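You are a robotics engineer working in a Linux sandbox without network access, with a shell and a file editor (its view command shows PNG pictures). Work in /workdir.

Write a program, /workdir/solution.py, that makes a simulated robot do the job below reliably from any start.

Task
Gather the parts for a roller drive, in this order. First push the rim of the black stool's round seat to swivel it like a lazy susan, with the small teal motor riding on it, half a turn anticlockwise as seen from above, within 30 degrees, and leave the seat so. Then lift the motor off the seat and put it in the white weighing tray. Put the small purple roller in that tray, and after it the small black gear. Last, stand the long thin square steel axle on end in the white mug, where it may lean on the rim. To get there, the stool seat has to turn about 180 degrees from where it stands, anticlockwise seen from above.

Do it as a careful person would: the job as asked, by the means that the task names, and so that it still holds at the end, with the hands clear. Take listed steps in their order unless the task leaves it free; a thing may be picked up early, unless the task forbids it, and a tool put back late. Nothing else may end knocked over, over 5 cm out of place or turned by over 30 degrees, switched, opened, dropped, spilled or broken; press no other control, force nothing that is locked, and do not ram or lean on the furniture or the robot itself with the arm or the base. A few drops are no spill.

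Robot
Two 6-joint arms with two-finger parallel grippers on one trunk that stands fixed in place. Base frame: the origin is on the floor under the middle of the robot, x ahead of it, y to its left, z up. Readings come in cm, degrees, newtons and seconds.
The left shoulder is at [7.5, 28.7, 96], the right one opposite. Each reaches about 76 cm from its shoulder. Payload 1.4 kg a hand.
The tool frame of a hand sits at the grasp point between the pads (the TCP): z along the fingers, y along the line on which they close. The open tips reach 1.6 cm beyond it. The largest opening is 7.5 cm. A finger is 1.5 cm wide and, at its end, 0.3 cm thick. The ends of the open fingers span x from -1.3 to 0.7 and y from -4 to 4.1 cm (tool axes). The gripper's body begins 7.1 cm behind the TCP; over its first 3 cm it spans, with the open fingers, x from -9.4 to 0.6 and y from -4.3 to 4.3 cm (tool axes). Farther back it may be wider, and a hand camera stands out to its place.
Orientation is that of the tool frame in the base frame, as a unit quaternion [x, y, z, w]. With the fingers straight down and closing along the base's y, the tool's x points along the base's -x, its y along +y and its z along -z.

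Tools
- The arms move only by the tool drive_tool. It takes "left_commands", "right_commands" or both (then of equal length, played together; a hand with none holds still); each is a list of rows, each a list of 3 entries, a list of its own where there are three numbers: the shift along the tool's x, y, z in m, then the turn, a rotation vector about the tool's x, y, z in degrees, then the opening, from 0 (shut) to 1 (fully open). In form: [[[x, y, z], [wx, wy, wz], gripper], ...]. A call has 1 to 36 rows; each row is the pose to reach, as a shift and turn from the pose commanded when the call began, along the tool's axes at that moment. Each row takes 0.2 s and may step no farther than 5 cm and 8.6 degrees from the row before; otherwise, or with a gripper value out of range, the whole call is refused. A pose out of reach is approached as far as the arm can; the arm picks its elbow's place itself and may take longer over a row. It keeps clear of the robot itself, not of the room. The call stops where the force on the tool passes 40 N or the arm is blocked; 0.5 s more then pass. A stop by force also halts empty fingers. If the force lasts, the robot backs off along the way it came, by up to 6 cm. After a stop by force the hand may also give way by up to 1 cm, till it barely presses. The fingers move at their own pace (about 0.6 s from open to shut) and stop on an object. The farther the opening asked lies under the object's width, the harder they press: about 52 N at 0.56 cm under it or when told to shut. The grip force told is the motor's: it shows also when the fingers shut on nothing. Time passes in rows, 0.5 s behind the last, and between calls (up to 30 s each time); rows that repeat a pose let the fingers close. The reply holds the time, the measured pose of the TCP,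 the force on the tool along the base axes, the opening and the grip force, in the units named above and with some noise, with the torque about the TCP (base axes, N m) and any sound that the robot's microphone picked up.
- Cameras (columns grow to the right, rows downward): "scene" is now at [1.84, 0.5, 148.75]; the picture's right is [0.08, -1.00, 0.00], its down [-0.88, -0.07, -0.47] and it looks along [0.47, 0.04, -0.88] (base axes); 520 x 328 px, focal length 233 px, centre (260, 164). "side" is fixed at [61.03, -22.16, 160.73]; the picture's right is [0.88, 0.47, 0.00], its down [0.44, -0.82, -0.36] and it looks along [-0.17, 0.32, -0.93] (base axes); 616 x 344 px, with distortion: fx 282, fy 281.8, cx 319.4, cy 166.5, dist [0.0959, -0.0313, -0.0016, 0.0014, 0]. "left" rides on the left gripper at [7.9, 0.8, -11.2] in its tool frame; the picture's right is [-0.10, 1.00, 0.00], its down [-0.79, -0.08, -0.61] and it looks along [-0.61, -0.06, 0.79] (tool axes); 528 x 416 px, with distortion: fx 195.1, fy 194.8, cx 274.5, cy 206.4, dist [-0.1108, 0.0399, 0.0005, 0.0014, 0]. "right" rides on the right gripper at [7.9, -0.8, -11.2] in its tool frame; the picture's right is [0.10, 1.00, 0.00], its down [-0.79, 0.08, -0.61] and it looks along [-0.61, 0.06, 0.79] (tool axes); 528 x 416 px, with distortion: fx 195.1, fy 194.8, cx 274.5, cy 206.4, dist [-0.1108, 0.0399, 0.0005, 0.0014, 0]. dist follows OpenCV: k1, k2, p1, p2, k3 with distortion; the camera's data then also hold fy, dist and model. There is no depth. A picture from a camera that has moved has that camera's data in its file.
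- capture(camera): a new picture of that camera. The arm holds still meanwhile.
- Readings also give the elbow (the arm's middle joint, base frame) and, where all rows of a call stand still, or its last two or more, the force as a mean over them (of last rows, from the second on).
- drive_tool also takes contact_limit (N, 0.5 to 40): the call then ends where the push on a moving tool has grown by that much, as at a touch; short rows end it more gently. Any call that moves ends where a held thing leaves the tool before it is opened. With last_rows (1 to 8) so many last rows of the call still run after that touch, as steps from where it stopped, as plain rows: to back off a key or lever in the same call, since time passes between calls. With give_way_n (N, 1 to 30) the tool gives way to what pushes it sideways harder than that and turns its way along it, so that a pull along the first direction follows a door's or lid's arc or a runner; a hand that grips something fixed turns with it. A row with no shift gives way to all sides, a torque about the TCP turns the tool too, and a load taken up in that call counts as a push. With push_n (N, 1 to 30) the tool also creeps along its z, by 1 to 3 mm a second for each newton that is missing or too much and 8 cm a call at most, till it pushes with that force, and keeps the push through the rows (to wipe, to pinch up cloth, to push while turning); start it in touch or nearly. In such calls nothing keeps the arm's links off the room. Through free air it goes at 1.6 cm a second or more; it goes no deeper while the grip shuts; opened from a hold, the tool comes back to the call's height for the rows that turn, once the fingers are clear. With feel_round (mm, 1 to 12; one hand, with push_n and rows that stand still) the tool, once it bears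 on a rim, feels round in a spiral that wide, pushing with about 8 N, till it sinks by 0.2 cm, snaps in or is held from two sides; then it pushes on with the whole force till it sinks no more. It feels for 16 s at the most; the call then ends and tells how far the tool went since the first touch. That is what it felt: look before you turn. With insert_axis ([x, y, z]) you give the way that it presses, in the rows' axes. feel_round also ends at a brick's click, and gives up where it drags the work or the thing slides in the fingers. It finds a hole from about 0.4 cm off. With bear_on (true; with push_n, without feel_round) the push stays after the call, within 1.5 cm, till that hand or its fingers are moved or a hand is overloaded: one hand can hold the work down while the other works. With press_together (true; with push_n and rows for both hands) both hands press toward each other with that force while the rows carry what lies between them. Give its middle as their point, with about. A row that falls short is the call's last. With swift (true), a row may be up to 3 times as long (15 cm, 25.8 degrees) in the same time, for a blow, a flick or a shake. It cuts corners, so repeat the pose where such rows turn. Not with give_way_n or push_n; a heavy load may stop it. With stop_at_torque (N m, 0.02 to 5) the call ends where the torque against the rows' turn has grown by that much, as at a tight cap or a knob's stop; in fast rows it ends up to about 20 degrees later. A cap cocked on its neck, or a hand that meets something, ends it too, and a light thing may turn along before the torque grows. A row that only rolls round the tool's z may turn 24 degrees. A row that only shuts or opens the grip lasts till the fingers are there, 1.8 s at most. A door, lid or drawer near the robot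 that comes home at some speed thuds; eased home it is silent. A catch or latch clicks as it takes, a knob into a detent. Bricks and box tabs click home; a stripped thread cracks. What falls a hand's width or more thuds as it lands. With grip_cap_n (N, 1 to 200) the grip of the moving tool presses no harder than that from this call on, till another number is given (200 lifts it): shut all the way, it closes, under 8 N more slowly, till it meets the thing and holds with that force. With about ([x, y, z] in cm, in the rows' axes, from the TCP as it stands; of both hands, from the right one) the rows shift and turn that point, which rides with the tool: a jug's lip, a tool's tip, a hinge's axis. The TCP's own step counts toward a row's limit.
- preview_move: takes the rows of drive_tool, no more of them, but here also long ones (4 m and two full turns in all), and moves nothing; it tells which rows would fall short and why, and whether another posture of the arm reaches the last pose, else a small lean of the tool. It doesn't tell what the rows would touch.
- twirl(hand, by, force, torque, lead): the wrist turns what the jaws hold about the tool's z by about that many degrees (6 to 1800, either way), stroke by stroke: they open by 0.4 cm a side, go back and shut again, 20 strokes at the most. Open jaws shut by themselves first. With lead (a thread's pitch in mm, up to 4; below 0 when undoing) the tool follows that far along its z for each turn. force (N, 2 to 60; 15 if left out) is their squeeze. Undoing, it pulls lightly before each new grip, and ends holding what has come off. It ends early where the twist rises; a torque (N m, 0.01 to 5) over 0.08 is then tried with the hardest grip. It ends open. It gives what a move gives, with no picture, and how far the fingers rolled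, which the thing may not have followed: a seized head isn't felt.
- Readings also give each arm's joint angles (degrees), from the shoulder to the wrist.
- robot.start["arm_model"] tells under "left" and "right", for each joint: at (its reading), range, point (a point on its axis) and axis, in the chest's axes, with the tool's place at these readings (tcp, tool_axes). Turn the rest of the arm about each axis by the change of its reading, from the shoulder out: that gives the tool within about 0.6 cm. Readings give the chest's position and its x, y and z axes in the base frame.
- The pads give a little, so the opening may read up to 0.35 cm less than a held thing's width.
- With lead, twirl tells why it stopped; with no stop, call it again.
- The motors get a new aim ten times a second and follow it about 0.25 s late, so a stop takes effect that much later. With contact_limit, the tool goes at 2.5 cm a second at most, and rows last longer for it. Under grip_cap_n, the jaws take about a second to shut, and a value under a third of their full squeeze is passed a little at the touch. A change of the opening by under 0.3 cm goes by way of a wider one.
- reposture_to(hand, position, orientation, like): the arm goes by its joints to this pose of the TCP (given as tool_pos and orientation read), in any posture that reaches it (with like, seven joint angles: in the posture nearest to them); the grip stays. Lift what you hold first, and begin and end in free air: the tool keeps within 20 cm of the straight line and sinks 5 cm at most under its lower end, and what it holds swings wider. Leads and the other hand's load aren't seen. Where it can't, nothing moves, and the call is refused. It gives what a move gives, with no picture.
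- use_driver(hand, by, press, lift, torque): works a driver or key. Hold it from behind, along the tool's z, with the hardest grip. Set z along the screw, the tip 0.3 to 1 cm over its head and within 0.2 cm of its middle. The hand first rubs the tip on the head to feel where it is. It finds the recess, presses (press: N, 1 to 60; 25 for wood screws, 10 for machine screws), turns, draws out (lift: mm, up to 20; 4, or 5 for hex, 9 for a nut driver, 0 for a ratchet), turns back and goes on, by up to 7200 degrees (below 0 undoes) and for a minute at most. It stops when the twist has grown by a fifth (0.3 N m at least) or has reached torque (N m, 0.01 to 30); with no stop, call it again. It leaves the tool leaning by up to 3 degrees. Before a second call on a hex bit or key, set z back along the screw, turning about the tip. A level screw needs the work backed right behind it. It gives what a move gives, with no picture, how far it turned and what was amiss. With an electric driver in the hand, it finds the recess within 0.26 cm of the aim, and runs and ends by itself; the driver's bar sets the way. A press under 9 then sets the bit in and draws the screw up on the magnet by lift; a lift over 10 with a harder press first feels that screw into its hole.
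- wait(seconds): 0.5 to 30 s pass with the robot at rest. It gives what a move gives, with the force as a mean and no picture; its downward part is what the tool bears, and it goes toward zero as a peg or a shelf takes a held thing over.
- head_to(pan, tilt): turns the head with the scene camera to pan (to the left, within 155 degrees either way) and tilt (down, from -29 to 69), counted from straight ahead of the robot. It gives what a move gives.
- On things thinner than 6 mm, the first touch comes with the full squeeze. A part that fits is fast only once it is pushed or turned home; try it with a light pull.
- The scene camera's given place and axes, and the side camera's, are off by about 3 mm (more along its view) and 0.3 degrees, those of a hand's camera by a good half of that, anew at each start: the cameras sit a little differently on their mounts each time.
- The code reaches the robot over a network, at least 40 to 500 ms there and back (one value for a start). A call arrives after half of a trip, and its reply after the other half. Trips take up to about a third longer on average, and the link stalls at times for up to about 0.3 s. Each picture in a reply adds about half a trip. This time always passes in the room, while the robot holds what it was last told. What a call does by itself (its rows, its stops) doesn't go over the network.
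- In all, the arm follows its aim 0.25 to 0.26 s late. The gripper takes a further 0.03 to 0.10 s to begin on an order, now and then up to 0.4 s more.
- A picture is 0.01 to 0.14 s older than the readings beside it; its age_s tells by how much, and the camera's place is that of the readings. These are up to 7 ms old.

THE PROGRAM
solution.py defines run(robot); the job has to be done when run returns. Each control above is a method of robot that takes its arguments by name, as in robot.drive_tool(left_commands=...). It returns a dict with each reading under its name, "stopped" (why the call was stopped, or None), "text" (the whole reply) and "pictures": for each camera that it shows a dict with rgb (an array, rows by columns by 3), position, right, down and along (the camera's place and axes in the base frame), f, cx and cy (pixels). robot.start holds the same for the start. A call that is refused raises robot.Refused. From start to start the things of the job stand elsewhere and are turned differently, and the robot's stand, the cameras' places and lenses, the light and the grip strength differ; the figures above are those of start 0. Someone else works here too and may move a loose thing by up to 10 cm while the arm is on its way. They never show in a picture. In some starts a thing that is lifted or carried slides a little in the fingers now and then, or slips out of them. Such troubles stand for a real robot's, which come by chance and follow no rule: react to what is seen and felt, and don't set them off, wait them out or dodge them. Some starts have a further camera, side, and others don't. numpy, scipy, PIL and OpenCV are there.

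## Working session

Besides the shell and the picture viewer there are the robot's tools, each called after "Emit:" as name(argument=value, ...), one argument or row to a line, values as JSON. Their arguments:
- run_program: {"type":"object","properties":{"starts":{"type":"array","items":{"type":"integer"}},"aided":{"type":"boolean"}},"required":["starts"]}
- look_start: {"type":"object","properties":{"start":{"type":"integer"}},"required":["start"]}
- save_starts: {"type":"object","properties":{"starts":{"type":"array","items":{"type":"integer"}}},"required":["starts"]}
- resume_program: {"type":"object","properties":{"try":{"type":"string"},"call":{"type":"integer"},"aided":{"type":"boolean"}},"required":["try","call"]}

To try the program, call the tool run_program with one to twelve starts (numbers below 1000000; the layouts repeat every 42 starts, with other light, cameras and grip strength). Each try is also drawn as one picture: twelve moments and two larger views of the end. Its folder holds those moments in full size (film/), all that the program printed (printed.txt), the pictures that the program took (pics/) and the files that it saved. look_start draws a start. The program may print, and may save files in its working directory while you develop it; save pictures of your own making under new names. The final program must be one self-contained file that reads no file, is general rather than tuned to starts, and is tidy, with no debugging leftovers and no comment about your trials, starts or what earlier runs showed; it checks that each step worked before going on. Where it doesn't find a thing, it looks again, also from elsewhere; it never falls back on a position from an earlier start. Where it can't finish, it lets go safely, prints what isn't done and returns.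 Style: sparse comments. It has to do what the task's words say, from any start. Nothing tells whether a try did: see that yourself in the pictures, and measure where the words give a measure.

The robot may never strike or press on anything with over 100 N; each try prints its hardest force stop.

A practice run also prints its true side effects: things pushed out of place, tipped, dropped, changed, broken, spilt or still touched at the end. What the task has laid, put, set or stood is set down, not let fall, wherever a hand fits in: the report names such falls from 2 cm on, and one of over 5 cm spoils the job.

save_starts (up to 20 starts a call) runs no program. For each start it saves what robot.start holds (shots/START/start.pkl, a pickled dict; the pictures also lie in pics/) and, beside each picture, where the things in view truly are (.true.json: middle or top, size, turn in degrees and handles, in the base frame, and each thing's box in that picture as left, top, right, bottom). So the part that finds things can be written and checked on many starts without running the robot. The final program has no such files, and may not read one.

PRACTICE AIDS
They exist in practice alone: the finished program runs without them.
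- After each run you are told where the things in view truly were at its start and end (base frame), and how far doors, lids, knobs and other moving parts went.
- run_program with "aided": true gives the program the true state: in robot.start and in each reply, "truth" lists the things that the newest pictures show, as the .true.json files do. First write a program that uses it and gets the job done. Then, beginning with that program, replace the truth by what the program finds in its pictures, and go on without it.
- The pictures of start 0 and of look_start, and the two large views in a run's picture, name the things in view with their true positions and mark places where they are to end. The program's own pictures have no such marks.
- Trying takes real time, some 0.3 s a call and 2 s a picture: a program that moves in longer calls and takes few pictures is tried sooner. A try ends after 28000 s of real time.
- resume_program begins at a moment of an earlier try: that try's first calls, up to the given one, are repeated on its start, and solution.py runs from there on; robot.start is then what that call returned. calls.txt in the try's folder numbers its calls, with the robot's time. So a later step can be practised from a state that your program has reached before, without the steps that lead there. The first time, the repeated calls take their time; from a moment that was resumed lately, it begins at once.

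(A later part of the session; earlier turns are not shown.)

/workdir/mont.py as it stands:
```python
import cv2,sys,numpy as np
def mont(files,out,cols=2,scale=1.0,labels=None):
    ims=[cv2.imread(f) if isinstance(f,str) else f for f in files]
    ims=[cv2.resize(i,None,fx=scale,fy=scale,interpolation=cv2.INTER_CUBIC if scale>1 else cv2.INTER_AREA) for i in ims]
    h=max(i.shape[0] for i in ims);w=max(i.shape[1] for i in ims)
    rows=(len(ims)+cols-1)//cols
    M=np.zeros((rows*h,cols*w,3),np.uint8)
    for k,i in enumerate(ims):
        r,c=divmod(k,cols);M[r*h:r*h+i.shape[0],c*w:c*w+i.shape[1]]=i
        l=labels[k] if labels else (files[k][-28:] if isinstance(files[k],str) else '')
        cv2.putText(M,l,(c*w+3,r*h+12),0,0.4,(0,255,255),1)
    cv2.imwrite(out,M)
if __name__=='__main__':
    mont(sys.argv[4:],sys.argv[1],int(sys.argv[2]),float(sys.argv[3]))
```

Emit:
run_program(
  starts=[1012,1013,1014,1015,1016,1017,1018,1019,1020,1021,1022,1023],
)

```text
start 1012: the program ran to its end; ended at 626 s after 244 calls; force stops 0; side effects: none; picture: runs/026_start1012/film.png
truly, at the start (base frame, cm): stool seat middle [50.0, 0.0, 46.3], turned to -0.0 degrees (shut 0.0, open 360.0); spare motor middle [46.6, 6.2, 51.1], turned -91.0 degrees; weighing tray middle [71.6, 3.0, 76.2], turned 99.0 degrees; roller middle [61.2, -11.9, 75.0], turned -129.0 degrees; small spur gear middle [56.3, 20.4, 74.6], turned -142.0 degrees; square axle middle [72.1, -20.0, 74.3], turned 0.0 degrees; mug middle [70.2, 16.7, 78.7], turned 166.0 degrees; lid middle [62.0, 35.0, 95.0], turned -90.0 degrees; water bottle middle [62.0, 35.0, 84.6], turned -90.0 degrees
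truly, at the end (base frame, cm): stool seat middle [50.0, 0.0, 46.3], turned to 178.1 degrees (shut 0.0, open 360.0); spare motor middle [71.6, 0.8, 75.9], turned 93.0 degrees; weighing tray middle [71.1, 3.5, 76.2], turned 98.0 degrees; roller middle [71.8, 4.6, 75.6], turned -92.0 degrees; small spur gear middle [69.1, 6.7, 74.9], turned -149.0 degrees; square axle middle [69.8, 18.2, 83.1], turned 139.0 degrees; mug middle [70.2, 16.7, 78.7], turned 166.0 degrees; lid middle [62.0, 35.0, 95.0], turned -90.0 degrees
truly, parts that move: stool seat turns from 0 (shut) to 360 (open) degrees: -0 at the start, -2.4 to 178.1 on the way, 178.1 at the end; hood flap turns from 0 (shut) to -75 (open) degrees: 0 at the start, 0 to 0 on the way, 0 at the end; lift stick turns from -24 (shut) to 24 (open) degrees: -0 at the start, -0 to -0 on the way, -0 at the end; drive stick turns from -24 (shut) to 24 (open) degrees: 0 at the start, 0 to 0 on the way, -0 at the end; power strip switch turns from -9 (shut) to 9 (open) degrees: -9 at the start, -9 to -9 on the way, -9 at the end; claw button slides from 0 (shut) to 2 (open) mm: -0 at the start, -0 to -0 on the way, -0 at the end; controller power button slides from 0 (shut) to 2 (open) mm: -0 at the start, -0 to -0 on the way, -0 at the end; conveyor button slides from 0 (shut) to 2 (open) mm: -0 at the start, -0 to -0 on the way, -0 at the end
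Setback: the roller did not show where it was expected
Done.

start 1013: the program ran to its end; ended at 601 s after 236 calls; force stops 0; side effects: none; picture: runs/026_start1013/film.png
truly, at the start (base frame, cm): stool seat middle [50.0, 5.0, 46.3], turned to -0.0 degrees (shut 0.0, open 360.0); spare motor middle [57.0, 6.5, 51.1], turned 18.0 degrees; weighing tray middle [79.1, 19.4, 76.2], turned -110.0 degrees; roller middle [64.5, 7.9, 75.0], turned 173.0 degrees; small spur gear middle [56.4, 11.4, 74.6], turned -4.0 degrees; square axle middle [72.1, -15.0, 74.3], turned 0.0 degrees; mug middle [62.1, 21.1, 78.7], turned 177.0 degrees; lid middle [62.0, 40.0, 95.0], turned -90.0 degrees
truly, at the end (base frame, cm): stool seat middle [50.0, 5.0, 46.3], turned to 187.6 degrees (shut 0.0, open 360.0); spare motor middle [80.7, 22.1, 75.9], turned -119.0 degrees; weighing tray middle [78.8, 19.5, 76.2], turned -110.0 degrees; roller middle [79.2, 15.0, 75.3], turned 146.0 degrees; small spur gear middle [78.8, 18.3, 74.9], turned -85.0 degrees; square axle middle [62.2, 18.8, 83.2], turned 43.0 degrees; mug middle [62.1, 21.1, 78.7], turned 177.0 degrees; lid middle [62.0, 40.0, 95.0], turned -90.0 degrees
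truly, parts that move: stool seat turns from 0 (shut) to 360 (open) degrees: -0 at the start, -0.8 to 187.6 on the way, 187.6 at the end; omni wheel turns from 0 (shut) to 360 (open) degrees: 0 at the start, 0 to 0 on the way, 0 at the end; rear clamp turns from -40 (shut) to 0 (open) degrees: 0 at the start, 0 to 0 on the way, 0 at the end; tank valve turns from 0 (shut) to 10 (open) degrees: 0 at the start, 0 to 0 on the way, 0 at the end; hood flap turns from 0 (shut) to -75 (open) degrees: 0 at the start, 0 to 0 on the way, 0 at the end; omni wheel turns from 0 (shut) to 360 (open) degrees: 0 at the start, 0 to 0 on the way, 0 at the end; lift stick turns from -24 (shut) to 24 (open) degrees: -0 at the start, -0 to -0 on the way, -0 at the end; claw button slides from 0 (shut) to 2 (open) mm: -0 at the start, -0 to -0 on the way, -0 at the end
Setback: the roller did not show where it was expected
Setback: the axle slipped out of the right hand
Done.

start 1014: the program ran to its end; ended at 702 s after 238 calls; force stops 0; side effects: none; picture: runs/026_start1014/film.png
truly, at the start (base frame, cm): stool seat middle [45.0, 0.0, 46.3], turned to -0.0 degrees (shut 0.0, open 360.0); spare motor middle [48.7, 5.8, 51.1], turned -166.0 degrees; weighing tray middle [76.2, 7.2, 76.2], turned -7.0 degrees; roller middle [52.3, -1.6, 75.0], turned -91.0 degrees; small spur gear middle [65.1, 10.3, 74.6], turned 69.0 degrees; square axle middle [67.1, -20.0, 74.3], turned 0.0 degrees; mug middle [56.1, 19.4, 78.7], turned -169.0 degrees; lid middle [57.0, 35.0, 95.0], turned -90.0 degrees; water bottle middle [57.0, 35.0, 84.6], turned -90.0 degrees
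truly, at the end (base frame, cm): stool seat middle [45.0, 0.0, 46.3], turned to 171.2 degrees (shut 0.0, open 360.0); spare motor middle [74.7, 6.2, 75.9], turned 71.0 degrees; weighing tray middle [76.2, 7.3, 76.2], turned -6.0 degrees; roller middle [81.4, 10.0, 75.5], turned 82.0 degrees; small spur gear middle [80.0, 8.6, 76.3], turned 146.0 degrees; square axle middle [55.8, 21.7, 83.1], turned 143.0 degrees; mug middle [56.2, 19.4, 78.7], turned -169.0 degrees; lid middle [57.0, 35.0, 95.0], turned -90.0 degrees; water bottle middle [57.0, 35.0, 84.6], turned -90.0 degrees; hood flap middle [59.8, -65.2, 113.0], turned to 0.0 degrees (shut 0.0, open -75.0)
truly, parts that move: stool seat turns from 0 (shut) to 360 (open) degrees: -0 at the start, -0 to 171.2 on the way, 171.2 at the end; hood flap turns from 0 (shut) to -75 (open) degrees: 0 at the start, 0 to 0 on the way, 0 at the end; lift stick turns from -24 (shut) to 24 (open) degrees: -0 at the start, -0 to -0 on the way, 0 at the end; power strip switch turns from -9 (shut) to 9 (open) degrees: -9 at the start, -9 to -9 on the way, -9 at the end; drive stick turns from -24 (shut) to 24 (open) degrees: 0 at the start, 0 to 0 on the way, 0 at the end; claw button slides from 0 (shut) to 2 (open) mm: -0 at the start, -0 to -0 on the way, -0 at the end; controller power button slides from 0 (shut) to 2 (open) mm: -0 at the start, -0 to -0 on the way, -0 at the end; surface cleaner trigger turns from 0 (shut) to 20 (open) degrees: -0 at the start, -0 to -0 on the way, -0 at the end
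Done.

start 1015: the program ran to its end; ended at 583 s after 232 calls; force stops 0; side effects: none; picture: runs/026_start1015/film.png
truly, at the start (base frame, cm): stool seat middle [45.0, 0.0, 46.3], turned to -0.0 degrees (shut 0.0, open 360.0); spare motor middle [47.5, 0.6, 51.1], turned -98.0 degrees; weighing tray middle [65.9, 7.5, 76.2], turned 109.0 degrees; roller middle [54.1, -10.0, 75.0], turned 174.0 degrees; small spur gear middle [54.8, 8.4, 74.6], turned -54.0 degrees; square axle middle [67.1, -20.0, 74.3], turned 0.0 degrees; mug middle [54.1, 23.4, 78.7], turned -68.0 degrees; lid middle [57.0, 35.0, 95.0], turned -90.0 degrees; water bottle middle [57.0, 35.0, 84.6], turned -90.0 degrees
truly, at the end (base frame, cm): stool seat middle [45.0, 0.0, 46.3], turned to 174.6 degrees (shut 0.0, open 360.0); spare motor middle [67.1, 5.1, 75.9], turned 98.0 degrees; weighing tray middle [65.6, 8.2, 76.2], turned 108.0 degrees; roller middle [68.1, 11.1, 75.3], turned -131.0 degrees; small spur gear middle [64.8, 10.5, 74.9], turned -40.0 degrees; square axle middle [51.0, 26.6, 83.0], turned 154.0 degrees; mug middle [54.1, 23.4, 78.7], turned -68.0 degrees; lid middle [57.0, 35.0, 95.0], turned -90.0 degrees; hood flap middle [59.8, -65.2, 113.0], turned to 0.0 degrees (shut 0.0, open -75.0); water bottle middle [57.0, 35.0, 84.6], turned -90.0 degrees
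truly, parts that move: stool seat turns from 0 (shut) to 360 (open) degrees: -0 at the start, -0.1 to 174.6 on the way, 174.6 at the end; hood flap turns from 0 (shut) to -75 (open) degrees: 0 at the start, 0 to 0 on the way, 0 at the end; omni wheel turns from 0 (shut) to 360 (open) degrees: 0 at the start, 0 to 0 on the way, 0 at the end; rear clamp turns from -40 (shut) to 0 (open) degrees: 0 at the start, 0 to 0 on the way, 0 at the end; omni wheel turns from 0 (shut) to 360 (open) degrees: 0 at the start, 0 to 0 on the way, 0 at the end; air vent button slides from 0 (shut) to 2 (open) mm: -0 at the start, -0 to -0 on the way, -0 at the end; omni wheel turns from 0 (shut) to 360 (open) degrees: 0 at the start, 0 to 0 on the way, 0 at the end; omni wheel turns from 0 (shut) to 360 (open) degrees: 0 at the start, 0 to 0 on the way, 0 at the end
Done.

start 1016: the program ran to its end; ended at 496 s after 206 calls; force stops 0; side effects: none; picture: runs/026_start1016/film.png
truly, at the start (base frame, cm): stool seat middle [45.0, 0.0, 46.3], turned to 0.0 degrees (shut 0.0, open 360.0); spare motor middle [54.5, 4.1, 51.1], turned -113.0 degrees; weighing tray middle [68.4, 2.8, 76.2], turned -178.0 degrees; roller middle [54.3, -12.4, 75.0], turned -129.0 degrees; small spur gear middle [57.2, 2.0, 74.6], turned 77.0 degrees; square axle middle [67.1, -20.0, 74.3], turned 0.0 degrees; mug middle [56.0, 18.0, 78.7], turned 65.0 degrees; lid middle [57.0, 35.0, 95.0], turned -90.0 degrees; water bottle middle [57.0, 35.0, 84.6], turned -90.0 degrees
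truly, at the end (base frame, cm): stool seat middle [45.0, 0.0, 46.3], turned to 174.5 degrees (shut 0.0, open 360.0); spare motor middle [67.0, 0.6, 75.9], turned 86.0 degrees; weighing tray middle [68.5, 2.7, 76.2], turned -178.0 degrees; roller middle [72.8, 1.2, 75.3], turned -73.0 degrees; small spur gear middle [72.3, 4.4, 74.9], turned 4.0 degrees; square axle middle [52.5, 15.6, 83.0], turned 23.0 degrees; mug middle [56.0, 18.0, 78.7], turned 65.0 degrees; lid middle [57.0, 35.0, 95.0], turned -90.0 degrees; hood flap middle [59.8, -65.2, 113.0], turned to 0.0 degrees (shut 0.0, open -75.0); water bottle middle [57.0, 35.0, 84.6], turned -90.0 degrees
truly, parts that move: stool seat turns from 0 (shut) to 360 (open) degrees: 0 at the start, 0 to 174.5 on the way, 174.5 at the end; hood flap turns from 0 (shut) to -75 (open) degrees: 0 at the start, 0 to 0 on the way, 0 at the end; omni wheel turns from 0 (shut) to 360 (open) degrees: 0 at the start, 0 to 0 on the way, 0 at the end; rear clamp turns from -40 (shut) to 0 (open) degrees: 0 at the start, 0 to 0 on the way, 0 at the end; omni wheel turns from 0 (shut) to 360 (open) degrees: 0 at the start, 0 to 0 on the way, 0 at the end; tank valve turns from 0 (shut) to 10 (open) degrees: 0 at the start, 0 to 0 on the way, 0 at the end; omni wheel turns from 0 (shut) to 360 (open) degrees: 0 at the start, 0 to 0 on the way, 0 at the end; omni wheel turns from 0 (shut) to 360 (open) degrees: 0 at the start, 0 to 0 on the way, 0 at the end
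Done.

start 1017: the program ran to its end; ended at 544 s after 244 calls; force stops 0; side effects: none; picture: runs/026_start1017/film.png
truly, at the start (base frame, cm): stool seat middle [45.0, 5.0, 46.3], turned to -0.0 degrees (shut 0.0, open 360.0); spare motor middle [51.7, 13.2, 51.1], turned -170.0 degrees; weighing tray middle [66.6, 11.3, 76.2], turned 95.0 degrees; roller middle [62.7, -3.7, 75.0], turned -26.0 degrees; small spur gear middle [52.2, 8.3, 74.6], turned -147.0 degrees; square axle middle [67.1, -15.0, 74.3], turned 0.0 degrees; mug middle [66.8, 25.0, 78.7], turned 0.0 degrees; lid middle [57.0, 40.0, 95.0], turned -90.0 degrees; water bottle middle [57.0, 40.0, 84.6], turned -90.0 degrees
truly, at the end (base frame, cm): stool seat middle [45.0, 5.0, 46.3], turned to 174.3 degrees (shut 0.0, open 360.0); spare motor middle [67.1, 8.0, 75.9], turned 87.0 degrees; weighing tray middle [66.6, 11.9, 76.2], turned 92.0 degrees; roller middle [69.6, 14.9, 75.6], turned -71.0 degrees; small spur gear middle [66.6, 14.2, 74.9], turned -144.0 degrees; square axle middle [63.0, 27.0, 83.1], turned 143.0 degrees; mug middle [66.8, 25.0, 78.7], turned 0.0 degrees; lid middle [57.0, 40.0, 95.0], turned -90.0 degrees; hood flap middle [59.8, -60.2, 113.0], turned to 0.0 degrees (shut 0.0, open -75.0); water bottle middle [57.0, 40.0, 84.6], turned -90.0 degrees
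truly, parts that move: stool seat turns from 0 (shut) to 360 (open) degrees: -0 at the start, -0 to 174.3 on the way, 174.3 at the end; hood flap turns from 0 (shut) to -75 (open) degrees: 0 at the start, 0 to 0 on the way, 0 at the end; lift stick turns from -24 (shut) to 24 (open) degrees: -0 at the start, -0 to -0 on the way, -0 at the end; claw button slides from 0 (shut) to 2 (open) mm: -0 at the start, -0 to -0 on the way, -0 at the end; drive stick turns from -24 (shut) to 24 (open) degrees: 0 at the start, 0 to 0 on the way, 0 at the end; power strip switch turns from -9 (shut) to 9 (open) degrees: -9 at the start, -9 to -9 on the way, -9 at the end; omni wheel turns from 0 (shut) to 360 (open) degrees: 0 at the start, 0 to 0 on the way, 0 at the end; controller power button slides from 0 (shut) to 2 (open) mm: -0 at the start, -0 to -0 on the way, -0 at the end
Setback: the gear did not show where it was expected
Done.

start 1018: the program ran to its end; ended at 550 s after 217 calls; force stops 0; side effects: none; picture: runs/026_start1018/film.png
truly, at the start (base frame, cm): stool seat middle [45.0, 5.0, 46.3], turned to 0.0 degrees (shut 0.0, open 360.0); spare motor middle [56.0, 7.7, 51.1], turned 69.0 degrees; weighing tray middle [66.9, 7.2, 76.2], turned -170.0 degrees; roller middle [51.6, -10.7, 75.0], turned -83.0 degrees; small spur gear middle [51.3, 16.3, 74.6], turned 25.0 degrees; square axle middle [67.1, -15.0, 74.3], turned 0.0 degrees; mug middle [68.8, 21.7, 78.7], turned 15.0 degrees; lid middle [57.0, 40.0, 95.0], turned -90.0 degrees; water bottle middle [57.0, 40.0, 84.6], turned -90.0 degrees
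truly, at the end (base frame, cm): stool seat middle [45.0, 5.0, 46.3], turned to 177.2 degrees (shut 0.0, open 360.0); spare motor middle [69.2, 7.3, 75.9], turned -129.0 degrees; weighing tray middle [66.7, 7.2, 76.2], turned -170.0 degrees; roller middle [64.5, 3.7, 75.3], turned -39.0 degrees; small spur gear middle [63.7, 7.8, 74.9], turned 13.0 degrees; square axle middle [64.7, 19.8, 83.0], turned -153.0 degrees; mug middle [68.8, 21.7, 78.7], turned 15.0 degrees; lid middle [57.0, 40.0, 95.0], turned -90.0 degrees; hood flap middle [59.8, -60.2, 113.0], turned to 0.0 degrees (shut 0.0, open -75.0); water bottle middle [57.0, 40.0, 84.6], turned -90.0 degrees
truly, parts that move: stool seat turns from 0 (shut) to 360 (open) degrees: 0 at the start, 0 to 177.2 on the way, 177.2 at the end; hood flap turns from 0 (shut) to -75 (open) degrees: 0 at the start, 0 to 0 on the way, 0 at the end; lift stick turns from -24 (shut) to 24 (open) degrees: -0 at the start, -0 to -0 on the way, 0 at the end; drive stick turns from -24 (shut) to 24 (open) degrees: 0 at the start, 0 to 0 on the way, 0 at the end; rear clamp turns from -40 (shut) to 0 (open) degrees: 0 at the start, 0 to 0 on the way, 0 at the end; omni wheel turns from 0 (shut) to 360 (open) degrees: 0 at the start, 0 to 0 on the way, 0 at the end; tank valve turns from 0 (shut) to 10 (open) degrees: 0 at the start, 0 to 0 on the way, 0 at the end; power strip switch turns from -9 (shut) to 9 (open) degrees: -9 at the start, -9 to -9 on the way, -9 at the end
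Done.

start 1019: the program ran to its end; ended at 679 s after 244 calls; force stops 0; side effects: none; picture: runs/026_start1019/film.png
truly, at the start (base frame, cm): stool seat middle [45.0, 0.0, 46.3], turned to 0.0 degrees (shut 0.0, open 360.0); spare motor middle [48.4, -0.9, 51.1], turned -131.0 degrees; weighing tray middle [64.1, 6.2, 76.2], turned -179.0 degrees; roller middle [56.5, -5.9, 75.0], turned 43.0 degrees; small spur gear middle [53.0, 13.7, 74.6], turned -63.0 degrees; square axle middle [67.1, -20.0, 74.3], turned 0.0 degrees; mug middle [66.9, 18.3, 78.7], turned 6.0 degrees; lid middle [57.0, 35.0, 95.0], turned -90.0 degrees
truly, at the end (base frame, cm): stool seat middle [45.0, 0.0, 46.3], turned to 181.2 degrees (shut 0.0, open 360.0); spare motor middle [62.1, 7.7, 75.9], turned 90.0 degrees; weighing tray middle [64.0, 6.4, 76.2], turned 180.0 degrees; roller middle [67.3, 4.7, 75.3], turned 87.0 degrees; small spur gear middle [67.0, 4.9, 76.9], turned -29.0 degrees; square axle middle [63.2, 20.2, 83.2], turned 144.0 degrees; mug middle [66.9, 18.3, 78.7], turned 6.0 degrees; lid middle [57.0, 35.0, 95.0], turned -90.0 degrees; hood flap middle [59.8, -65.2, 113.0], turned to 0.0 degrees (shut 0.0, open -75.0); water bottle middle [57.0, 35.0, 84.6], turned -90.0 degrees
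truly, parts that move: stool seat turns from 0 (shut) to 360 (open) degrees: 0 at the start, 0 to 181.2 on the way, 181.2 at the end; hood flap turns from 0 (shut) to -75 (open) degrees: 0 at the start, 0 to 0 on the way, 0 at the end; lift stick turns from -24 (shut) to 24 (open) degrees: -0 at the start, -0 to -0 on the way, -0 at the end; omni wheel turns from 0 (shut) to 360 (open) degrees: 0 at the start, 0 to 0 on the way, 0 at the end; rear clamp turns from -40 (shut) to 0 (open) degrees: 0 at the start, 0 to 0 on the way, 0 at the end; tank valve turns from 0 (shut) to 10 (open) degrees: 0 at the start, 0 to 0 on the way, 0 at the end; omni wheel turns from 0 (shut) to 360 (open) degrees: 0 at the start, 0 to 0 on the way, 0 at the end; surface cleaner trigger turns from 0 (shut) to 20 (open) degrees: -0 at the start, -0 to -0 on the way, -0 at the end
Done.

start 1020: the program ran to its end; ended at 636 s after 249 calls; force stops 0; side effects: none; picture: runs/026_start1020/film.png
truly, at the start (base frame, cm): stool seat middle [50.0, -5.0, 46.3], turned to -0.0 degrees (shut 0.0, open 360.0); spare motor middle [53.2, 2.5, 51.1], turned -19.0 degrees; weighing tray middle [77.9, 7.5, 76.2], turned 139.0 degrees; roller middle [59.1, -13.8, 75.0], turned 69.0 degrees; small spur gear middle [60.0, -6.6, 74.6], turned -95.0 degrees; square axle middle [72.1, -25.0, 74.3], turned 0.0 degrees; mug middle [59.8, 16.3, 78.7], turned -24.0 degrees; lid middle [62.0, 30.0, 95.0], turned -90.0 degrees
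truly, at the end (base frame, cm): stool seat middle [50.0, -5.0, 46.3], turned to 175.2 degrees (shut 0.0, open 360.0); spare motor middle [78.2, 7.2, 75.9], turned -76.0 degrees; weighing tray middle [77.8, 7.3, 76.2], turned 140.0 degrees; roller middle [78.1, 11.3, 75.3], turned 70.0 degrees; small spur gear middle [72.2, 8.8, 76.3], turned -133.0 degrees; square axle middle [57.0, 19.7, 83.3], turned 134.0 degrees; mug middle [59.8, 16.3, 78.7], turned -24.0 degrees; lid middle [62.0, 30.0, 95.0], turned -90.0 degrees
truly, parts that move: stool seat turns from 0 (shut) to 360 (open) degrees: -0 at the start, -1.6 to 175.2 on the way, 175.2 at the end; omni wheel turns from 0 (shut) to 360 (open) degrees: 0 at the start, 0 to 0 on the way, 0 at the end; hood flap turns from 0 (shut) to -75 (open) degrees: 0 at the start, 0 to 0 on the way, 0 at the end; rear clamp turns from -40 (shut) to 0 (open) degrees: 0 at the start, 0 to 0 on the way, 0 at the end; tank valve turns from 0 (shut) to 10 (open) degrees: 0 at the start, 0 to 0 on the way, 0 at the end; surface cleaner trigger turns from 0 (shut) to 20 (open) degrees: -0 at the start, -0 to -0 on the way, -0 at the end; lift stick turns from -24 (shut) to 24 (open) degrees: -0 at the start, -0 to -0 on the way, -0 at the end; claw button slides from 0 (shut) to 2 (open) mm: -0 at the start, -0 to -0 on the way, -0 at the end
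Done.

start 1021: the program ran to its end; ended at 512 s after 219 calls; force stops 0; side effects: none; picture: runs/026_start1021/film.png
truly, at the start (base frame, cm): stool seat middle [45.0, 5.0, 46.3], turned to -0.0 degrees (shut 0.0, open 360.0); spare motor middle [44.7, 2.1, 51.1], turned 12.0 degrees; weighing tray middle [76.6, 7.0, 76.2], turned -174.0 degrees; roller middle [55.3, 14.3, 75.0], turned 116.0 degrees; small spur gear middle [53.1, 23.8, 74.6], turned 122.0 degrees; square axle middle [67.1, -15.0, 74.3], turned 0.0 degrees; mug middle [79.8, 28.0, 78.7], turned 91.0 degrees; power strip switch middle [71.7, -26.4, 77.7], turned to -9.0 degrees (shut -9.0, open 9.0); lid middle [57.0, 40.0, 95.0], turned -90.0 degrees; lift stick middle [72.6, -11.3, 79.7], turned to -0.0 degrees (shut -24.0, open 24.0); water bottle middle [57.0, 40.0, 84.6], turned -90.0 degrees; rear clamp middle [63.2, -64.2, 89.0], turned to 0.0 degrees (shut -40.0, open 0.0); claw button middle [74.9, -9.1, 78.4], slid to -0.0 (shut 0.0, open 0.2); power strip middle [79.7, -23.1, 75.8], turned 23.0 degrees; controller power button middle [77.1, -9.8, 78.4], slid to -0.0 (shut 0.0, open 0.2); game controller middle [76.7, -7.8, 75.9], turned -170.0 degrees
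truly, at the end (base frame, cm): stool seat middle [45.0, 5.0, 46.3], turned to 173.2 degrees (shut 0.0, open 360.0); spare motor middle [77.7, 7.7, 75.9], turned -134.0 degrees; weighing tray middle [76.6, 6.8, 76.2], turned -174.0 degrees; roller middle [73.0, 8.4, 75.3], turned 114.0 degrees; small spur gear middle [74.0, 4.8, 74.9], turned 87.0 degrees; square axle middle [77.4, 27.6, 83.1], turned 152.0 degrees; mug middle [79.8, 28.0, 78.7], turned 91.0 degrees; lid middle [57.0, 40.0, 95.0], turned -90.0 degrees; water bottle middle [57.0, 40.0, 84.6], turned -90.0 degrees
truly, parts that move: stool seat turns from 0 (shut) to 360 (open) degrees: -0 at the start, -0 to 173.2 on the way, 173.2 at the end; power strip switch turns from -9 (shut) to 9 (open) degrees: -9 at the start, -9 to -9 on the way, -9 at the end; lift stick turns from -24 (shut) to 24 (open) degrees: -0 at the start, -0 to -0 on the way, -0 at the end; rear clamp turns from -40 (shut) to 0 (open) degrees: 0 at the start, 0 to 0 on the way, 0 at the end; claw button slides from 0 (shut) to 2 (open) mm: -0 at the start, -0 to -0 on the way, -0 at the end; controller power button slides from 0 (shut) to 2 (open) mm: -0 at the start, -0 to -0 on the way, -0 at the end; conveyor button slides from 0 (shut) to 2 (open) mm: -0 at the start, -0 to -0 on the way, -0 at the end; drive stick turns from -24 (shut) to 24 (open) degrees: 0 at the start, 0 to 0 on the way, 0 at the end
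Done.

start 1022: the program ran to its end; ended at 677 s after 258 calls; force stops 0; side effects: none; picture: runs/026_start1022/film.png
truly, at the start (base frame, cm): stool seat middle [38.9, -31.8, 46.3], turned to -0.0 degrees (shut 0.0, open 360.0); spare motor middle [43.1, -36.2, 51.1], turned -52.0 degrees; weighing tray middle [69.0, -50.5, 76.2], turned -136.0 degrees; roller middle [51.6, -41.3, 75.0], turned -130.0 degrees; small spur gear middle [65.1, -35.9, 74.6], turned 70.0 degrees; square axle middle [40.4, -61.6, 74.3], turned -45.0 degrees; mug middle [61.7, -26.4, 78.7], turned -138.0 degrees; lift stick middle [46.9, -62.8, 79.7], turned to -0.0 degrees (shut -24.0, open 24.0)
truly, at the end (base frame, cm): stool seat middle [38.9, -31.8, 46.3], turned to 179.9 degrees (shut 0.0, open 360.0); spare motor middle [70.8, -48.7, 75.9], turned 47.0 degrees; weighing tray middle [68.9, -50.9, 76.2], turned -139.0 degrees; roller middle [69.1, -53.2, 75.3], turned -162.0 degrees; small spur gear middle [65.9, -51.8, 74.9], turned -38.0 degrees; square axle middle [60.8, -29.1, 84.8], turned 138.0 degrees; mug middle [58.7, -30.7, 78.7], turned -138.0 degrees; lift stick middle [46.9, -62.8, 79.7], turned to -0.0 degrees (shut -24.0, open 24.0); power strip switch middle [35.5, -72.9, 77.7], turned to -9.0 degrees (shut -9.0, open 9.0)
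truly, parts that move: stool seat turns from 0 (shut) to 360 (open) degrees: -0 at the start, -2.1 to 179.9 on the way, 179.9 at the end; lift stick turns from -24 (shut) to 24 (open) degrees: -0 at the start, -0 to -0 on the way, -0 at the end; power strip switch turns from -9 (shut) to 9 (open) degrees: -9 at the start, -9 to -9 on the way, -9 at the end; drive stick turns from -24 (shut) to 24 (open) degrees: 0 at the start, 0 to 0 on the way, 0 at the end; surface cleaner trigger turns from 0 (shut) to 20 (open) degrees: -0 at the start, -0 to -0 on the way, -0 at the end; conveyor button slides from 0 (shut) to 2 (open) mm: -0 at the start, -0 to -0 on the way, -0 at the end; claw button slides from 0 (shut) to 2 (open) mm: -0 at the start, -0 to -0 on the way, -0 at the end; controller power button slides from 0 (shut) to 2 (open) mm: -0 at the start, -0 to -0 on the way, -0 at the end
Setback: the gear did not show where it was expected
Done.

start 1023: the program ran to its end; ended at 599 s after 230 calls; force stops 0; side effects: none; picture: runs/026_start1023/film.png
truly, at the start (base frame, cm): stool seat middle [45.0, 0.0, 46.3], turned to 0.0 degrees (shut 0.0, open 360.0); spare motor middle [48.9, -1.7, 51.1], turned -97.0 degrees; weighing tray middle [72.7, 2.8, 76.2], turned 168.0 degrees; roller middle [61.9, 5.6, 75.0], turned -76.0 degrees; small spur gear middle [52.8, 9.7, 74.6], turned 82.0 degrees; square axle middle [67.1, -20.0, 74.3], turned 0.0 degrees; mug middle [73.2, 17.0, 78.7], turned 19.0 degrees; lid middle [57.0, 35.0, 95.0], turned -90.0 degrees; water bottle middle [57.0, 35.0, 84.6], turned -90.0 degrees
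truly, at the end (base frame, cm): stool seat middle [45.0, 0.0, 46.3], turned to 176.1 degrees (shut 0.0, open 360.0); spare motor middle [71.3, 4.3, 75.9], turned 87.0 degrees; weighing tray middle [72.6, 2.5, 76.2], turned 168.0 degrees; roller middle [70.1, 0.1, 75.3], turned -102.0 degrees; small spur gear middle [74.8, -0.2, 74.9], turned 65.0 degrees; square axle middle [74.1, 15.5, 83.2], turned -22.0 degrees; mug middle [73.2, 17.0, 78.7], turned 19.0 degrees; lid middle [57.0, 35.0, 95.0], turned -90.0 degrees; hood flap middle [59.8, -65.2, 113.0], turned to 0.0 degrees (shut 0.0, open -75.0); water bottle middle [57.0, 35.0, 84.6], turned -90.0 degrees
truly, parts that move: stool seat turns from 0 (shut) to 360 (open) degrees: 0 at the start, 0 to 176.1 on the way, 176.1 at the end; hood flap turns from 0 (shut) to -75 (open) degrees: 0 at the start, 0 to 0 on the way, 0 at the end; lift stick turns from -24 (shut) to 24 (open) degrees: -0 at the start, -0 to -0 on the way, 0 at the end; omni wheel turns from 0 (shut) to 360 (open) degrees: 0 at the start, 0 to 0 on the way, 0 at the end; rear clamp turns from -40 (shut) to 0 (open) degrees: 0 at the start, 0 to 0 on the way, 0 at the end; tank valve turns from 0 (shut) to 10 (open) degrees: 0 at the start, 0 to 0 on the way, 0 at the end; omni wheel turns from 0 (shut) to 360 (open) degrees: 0 at the start, 0 to 0 on the way, 0 at the end; air vent button slides from 0 (shut) to 2 (open) mm: -0 at the start, -0 to -0 on the way, -0 at the end
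Done.
```

```bash
cd /workdir && ls runs/026_start1022/film | tr '\n' ' '; ls runs/026_start1022/pics | grep scene.png | tr '\n' ' '; python3 - <<'E'
import glob,cv2,json,numpy as np
from mont import mont
fs=sorted(glob.glob('runs/026_start1022/pics/*_scene.png'))[2:]
mont([cv2.resize(cv2.imread(f)[90:200,150:330],None,fx=2,fy=2,interpolation=cv2.INTER_CUBIC) for f in fs],'v/m.png',4,1.0,[f.split('/')[-1] for f in fs])
ims=[];lab=[]
for s in range(1012,1024):
    im=cv2.imread(f'runs/026_start{s}/film.png'); ims.append(cv2.resize(im[690:840,170:400],None,fx=1.7,fy=1.7,interpolation=cv2.INTER_CUBIC)); lab.append(str(s))
mont(ims,'v/m2.png',4,1.0,lab)
E
```

```text
00_0s.png 01_44s.png 02_90s.png 03_174s.png 04_251s.png 05_310s.png 06_412s.png 07_462s.png 08_495s.png 09_612s.png 10_619s.png 11_677s.png 000_scene.png 005_scene.png 007_scene.png 021_scene.png 035_scene.png 048_scene.png 061_scene.png 073_scene.png 074_scene.png 120_scene.png 161_scene.png 163_scene.png 165_scene.png 171_scene.png 173_scene.png 175_scene.png 179_scene.png 181_scene.png 183_scene.png 225_scene.png 246_scene.png 249_scene.png 253_scene.png 285_scene.png 
```

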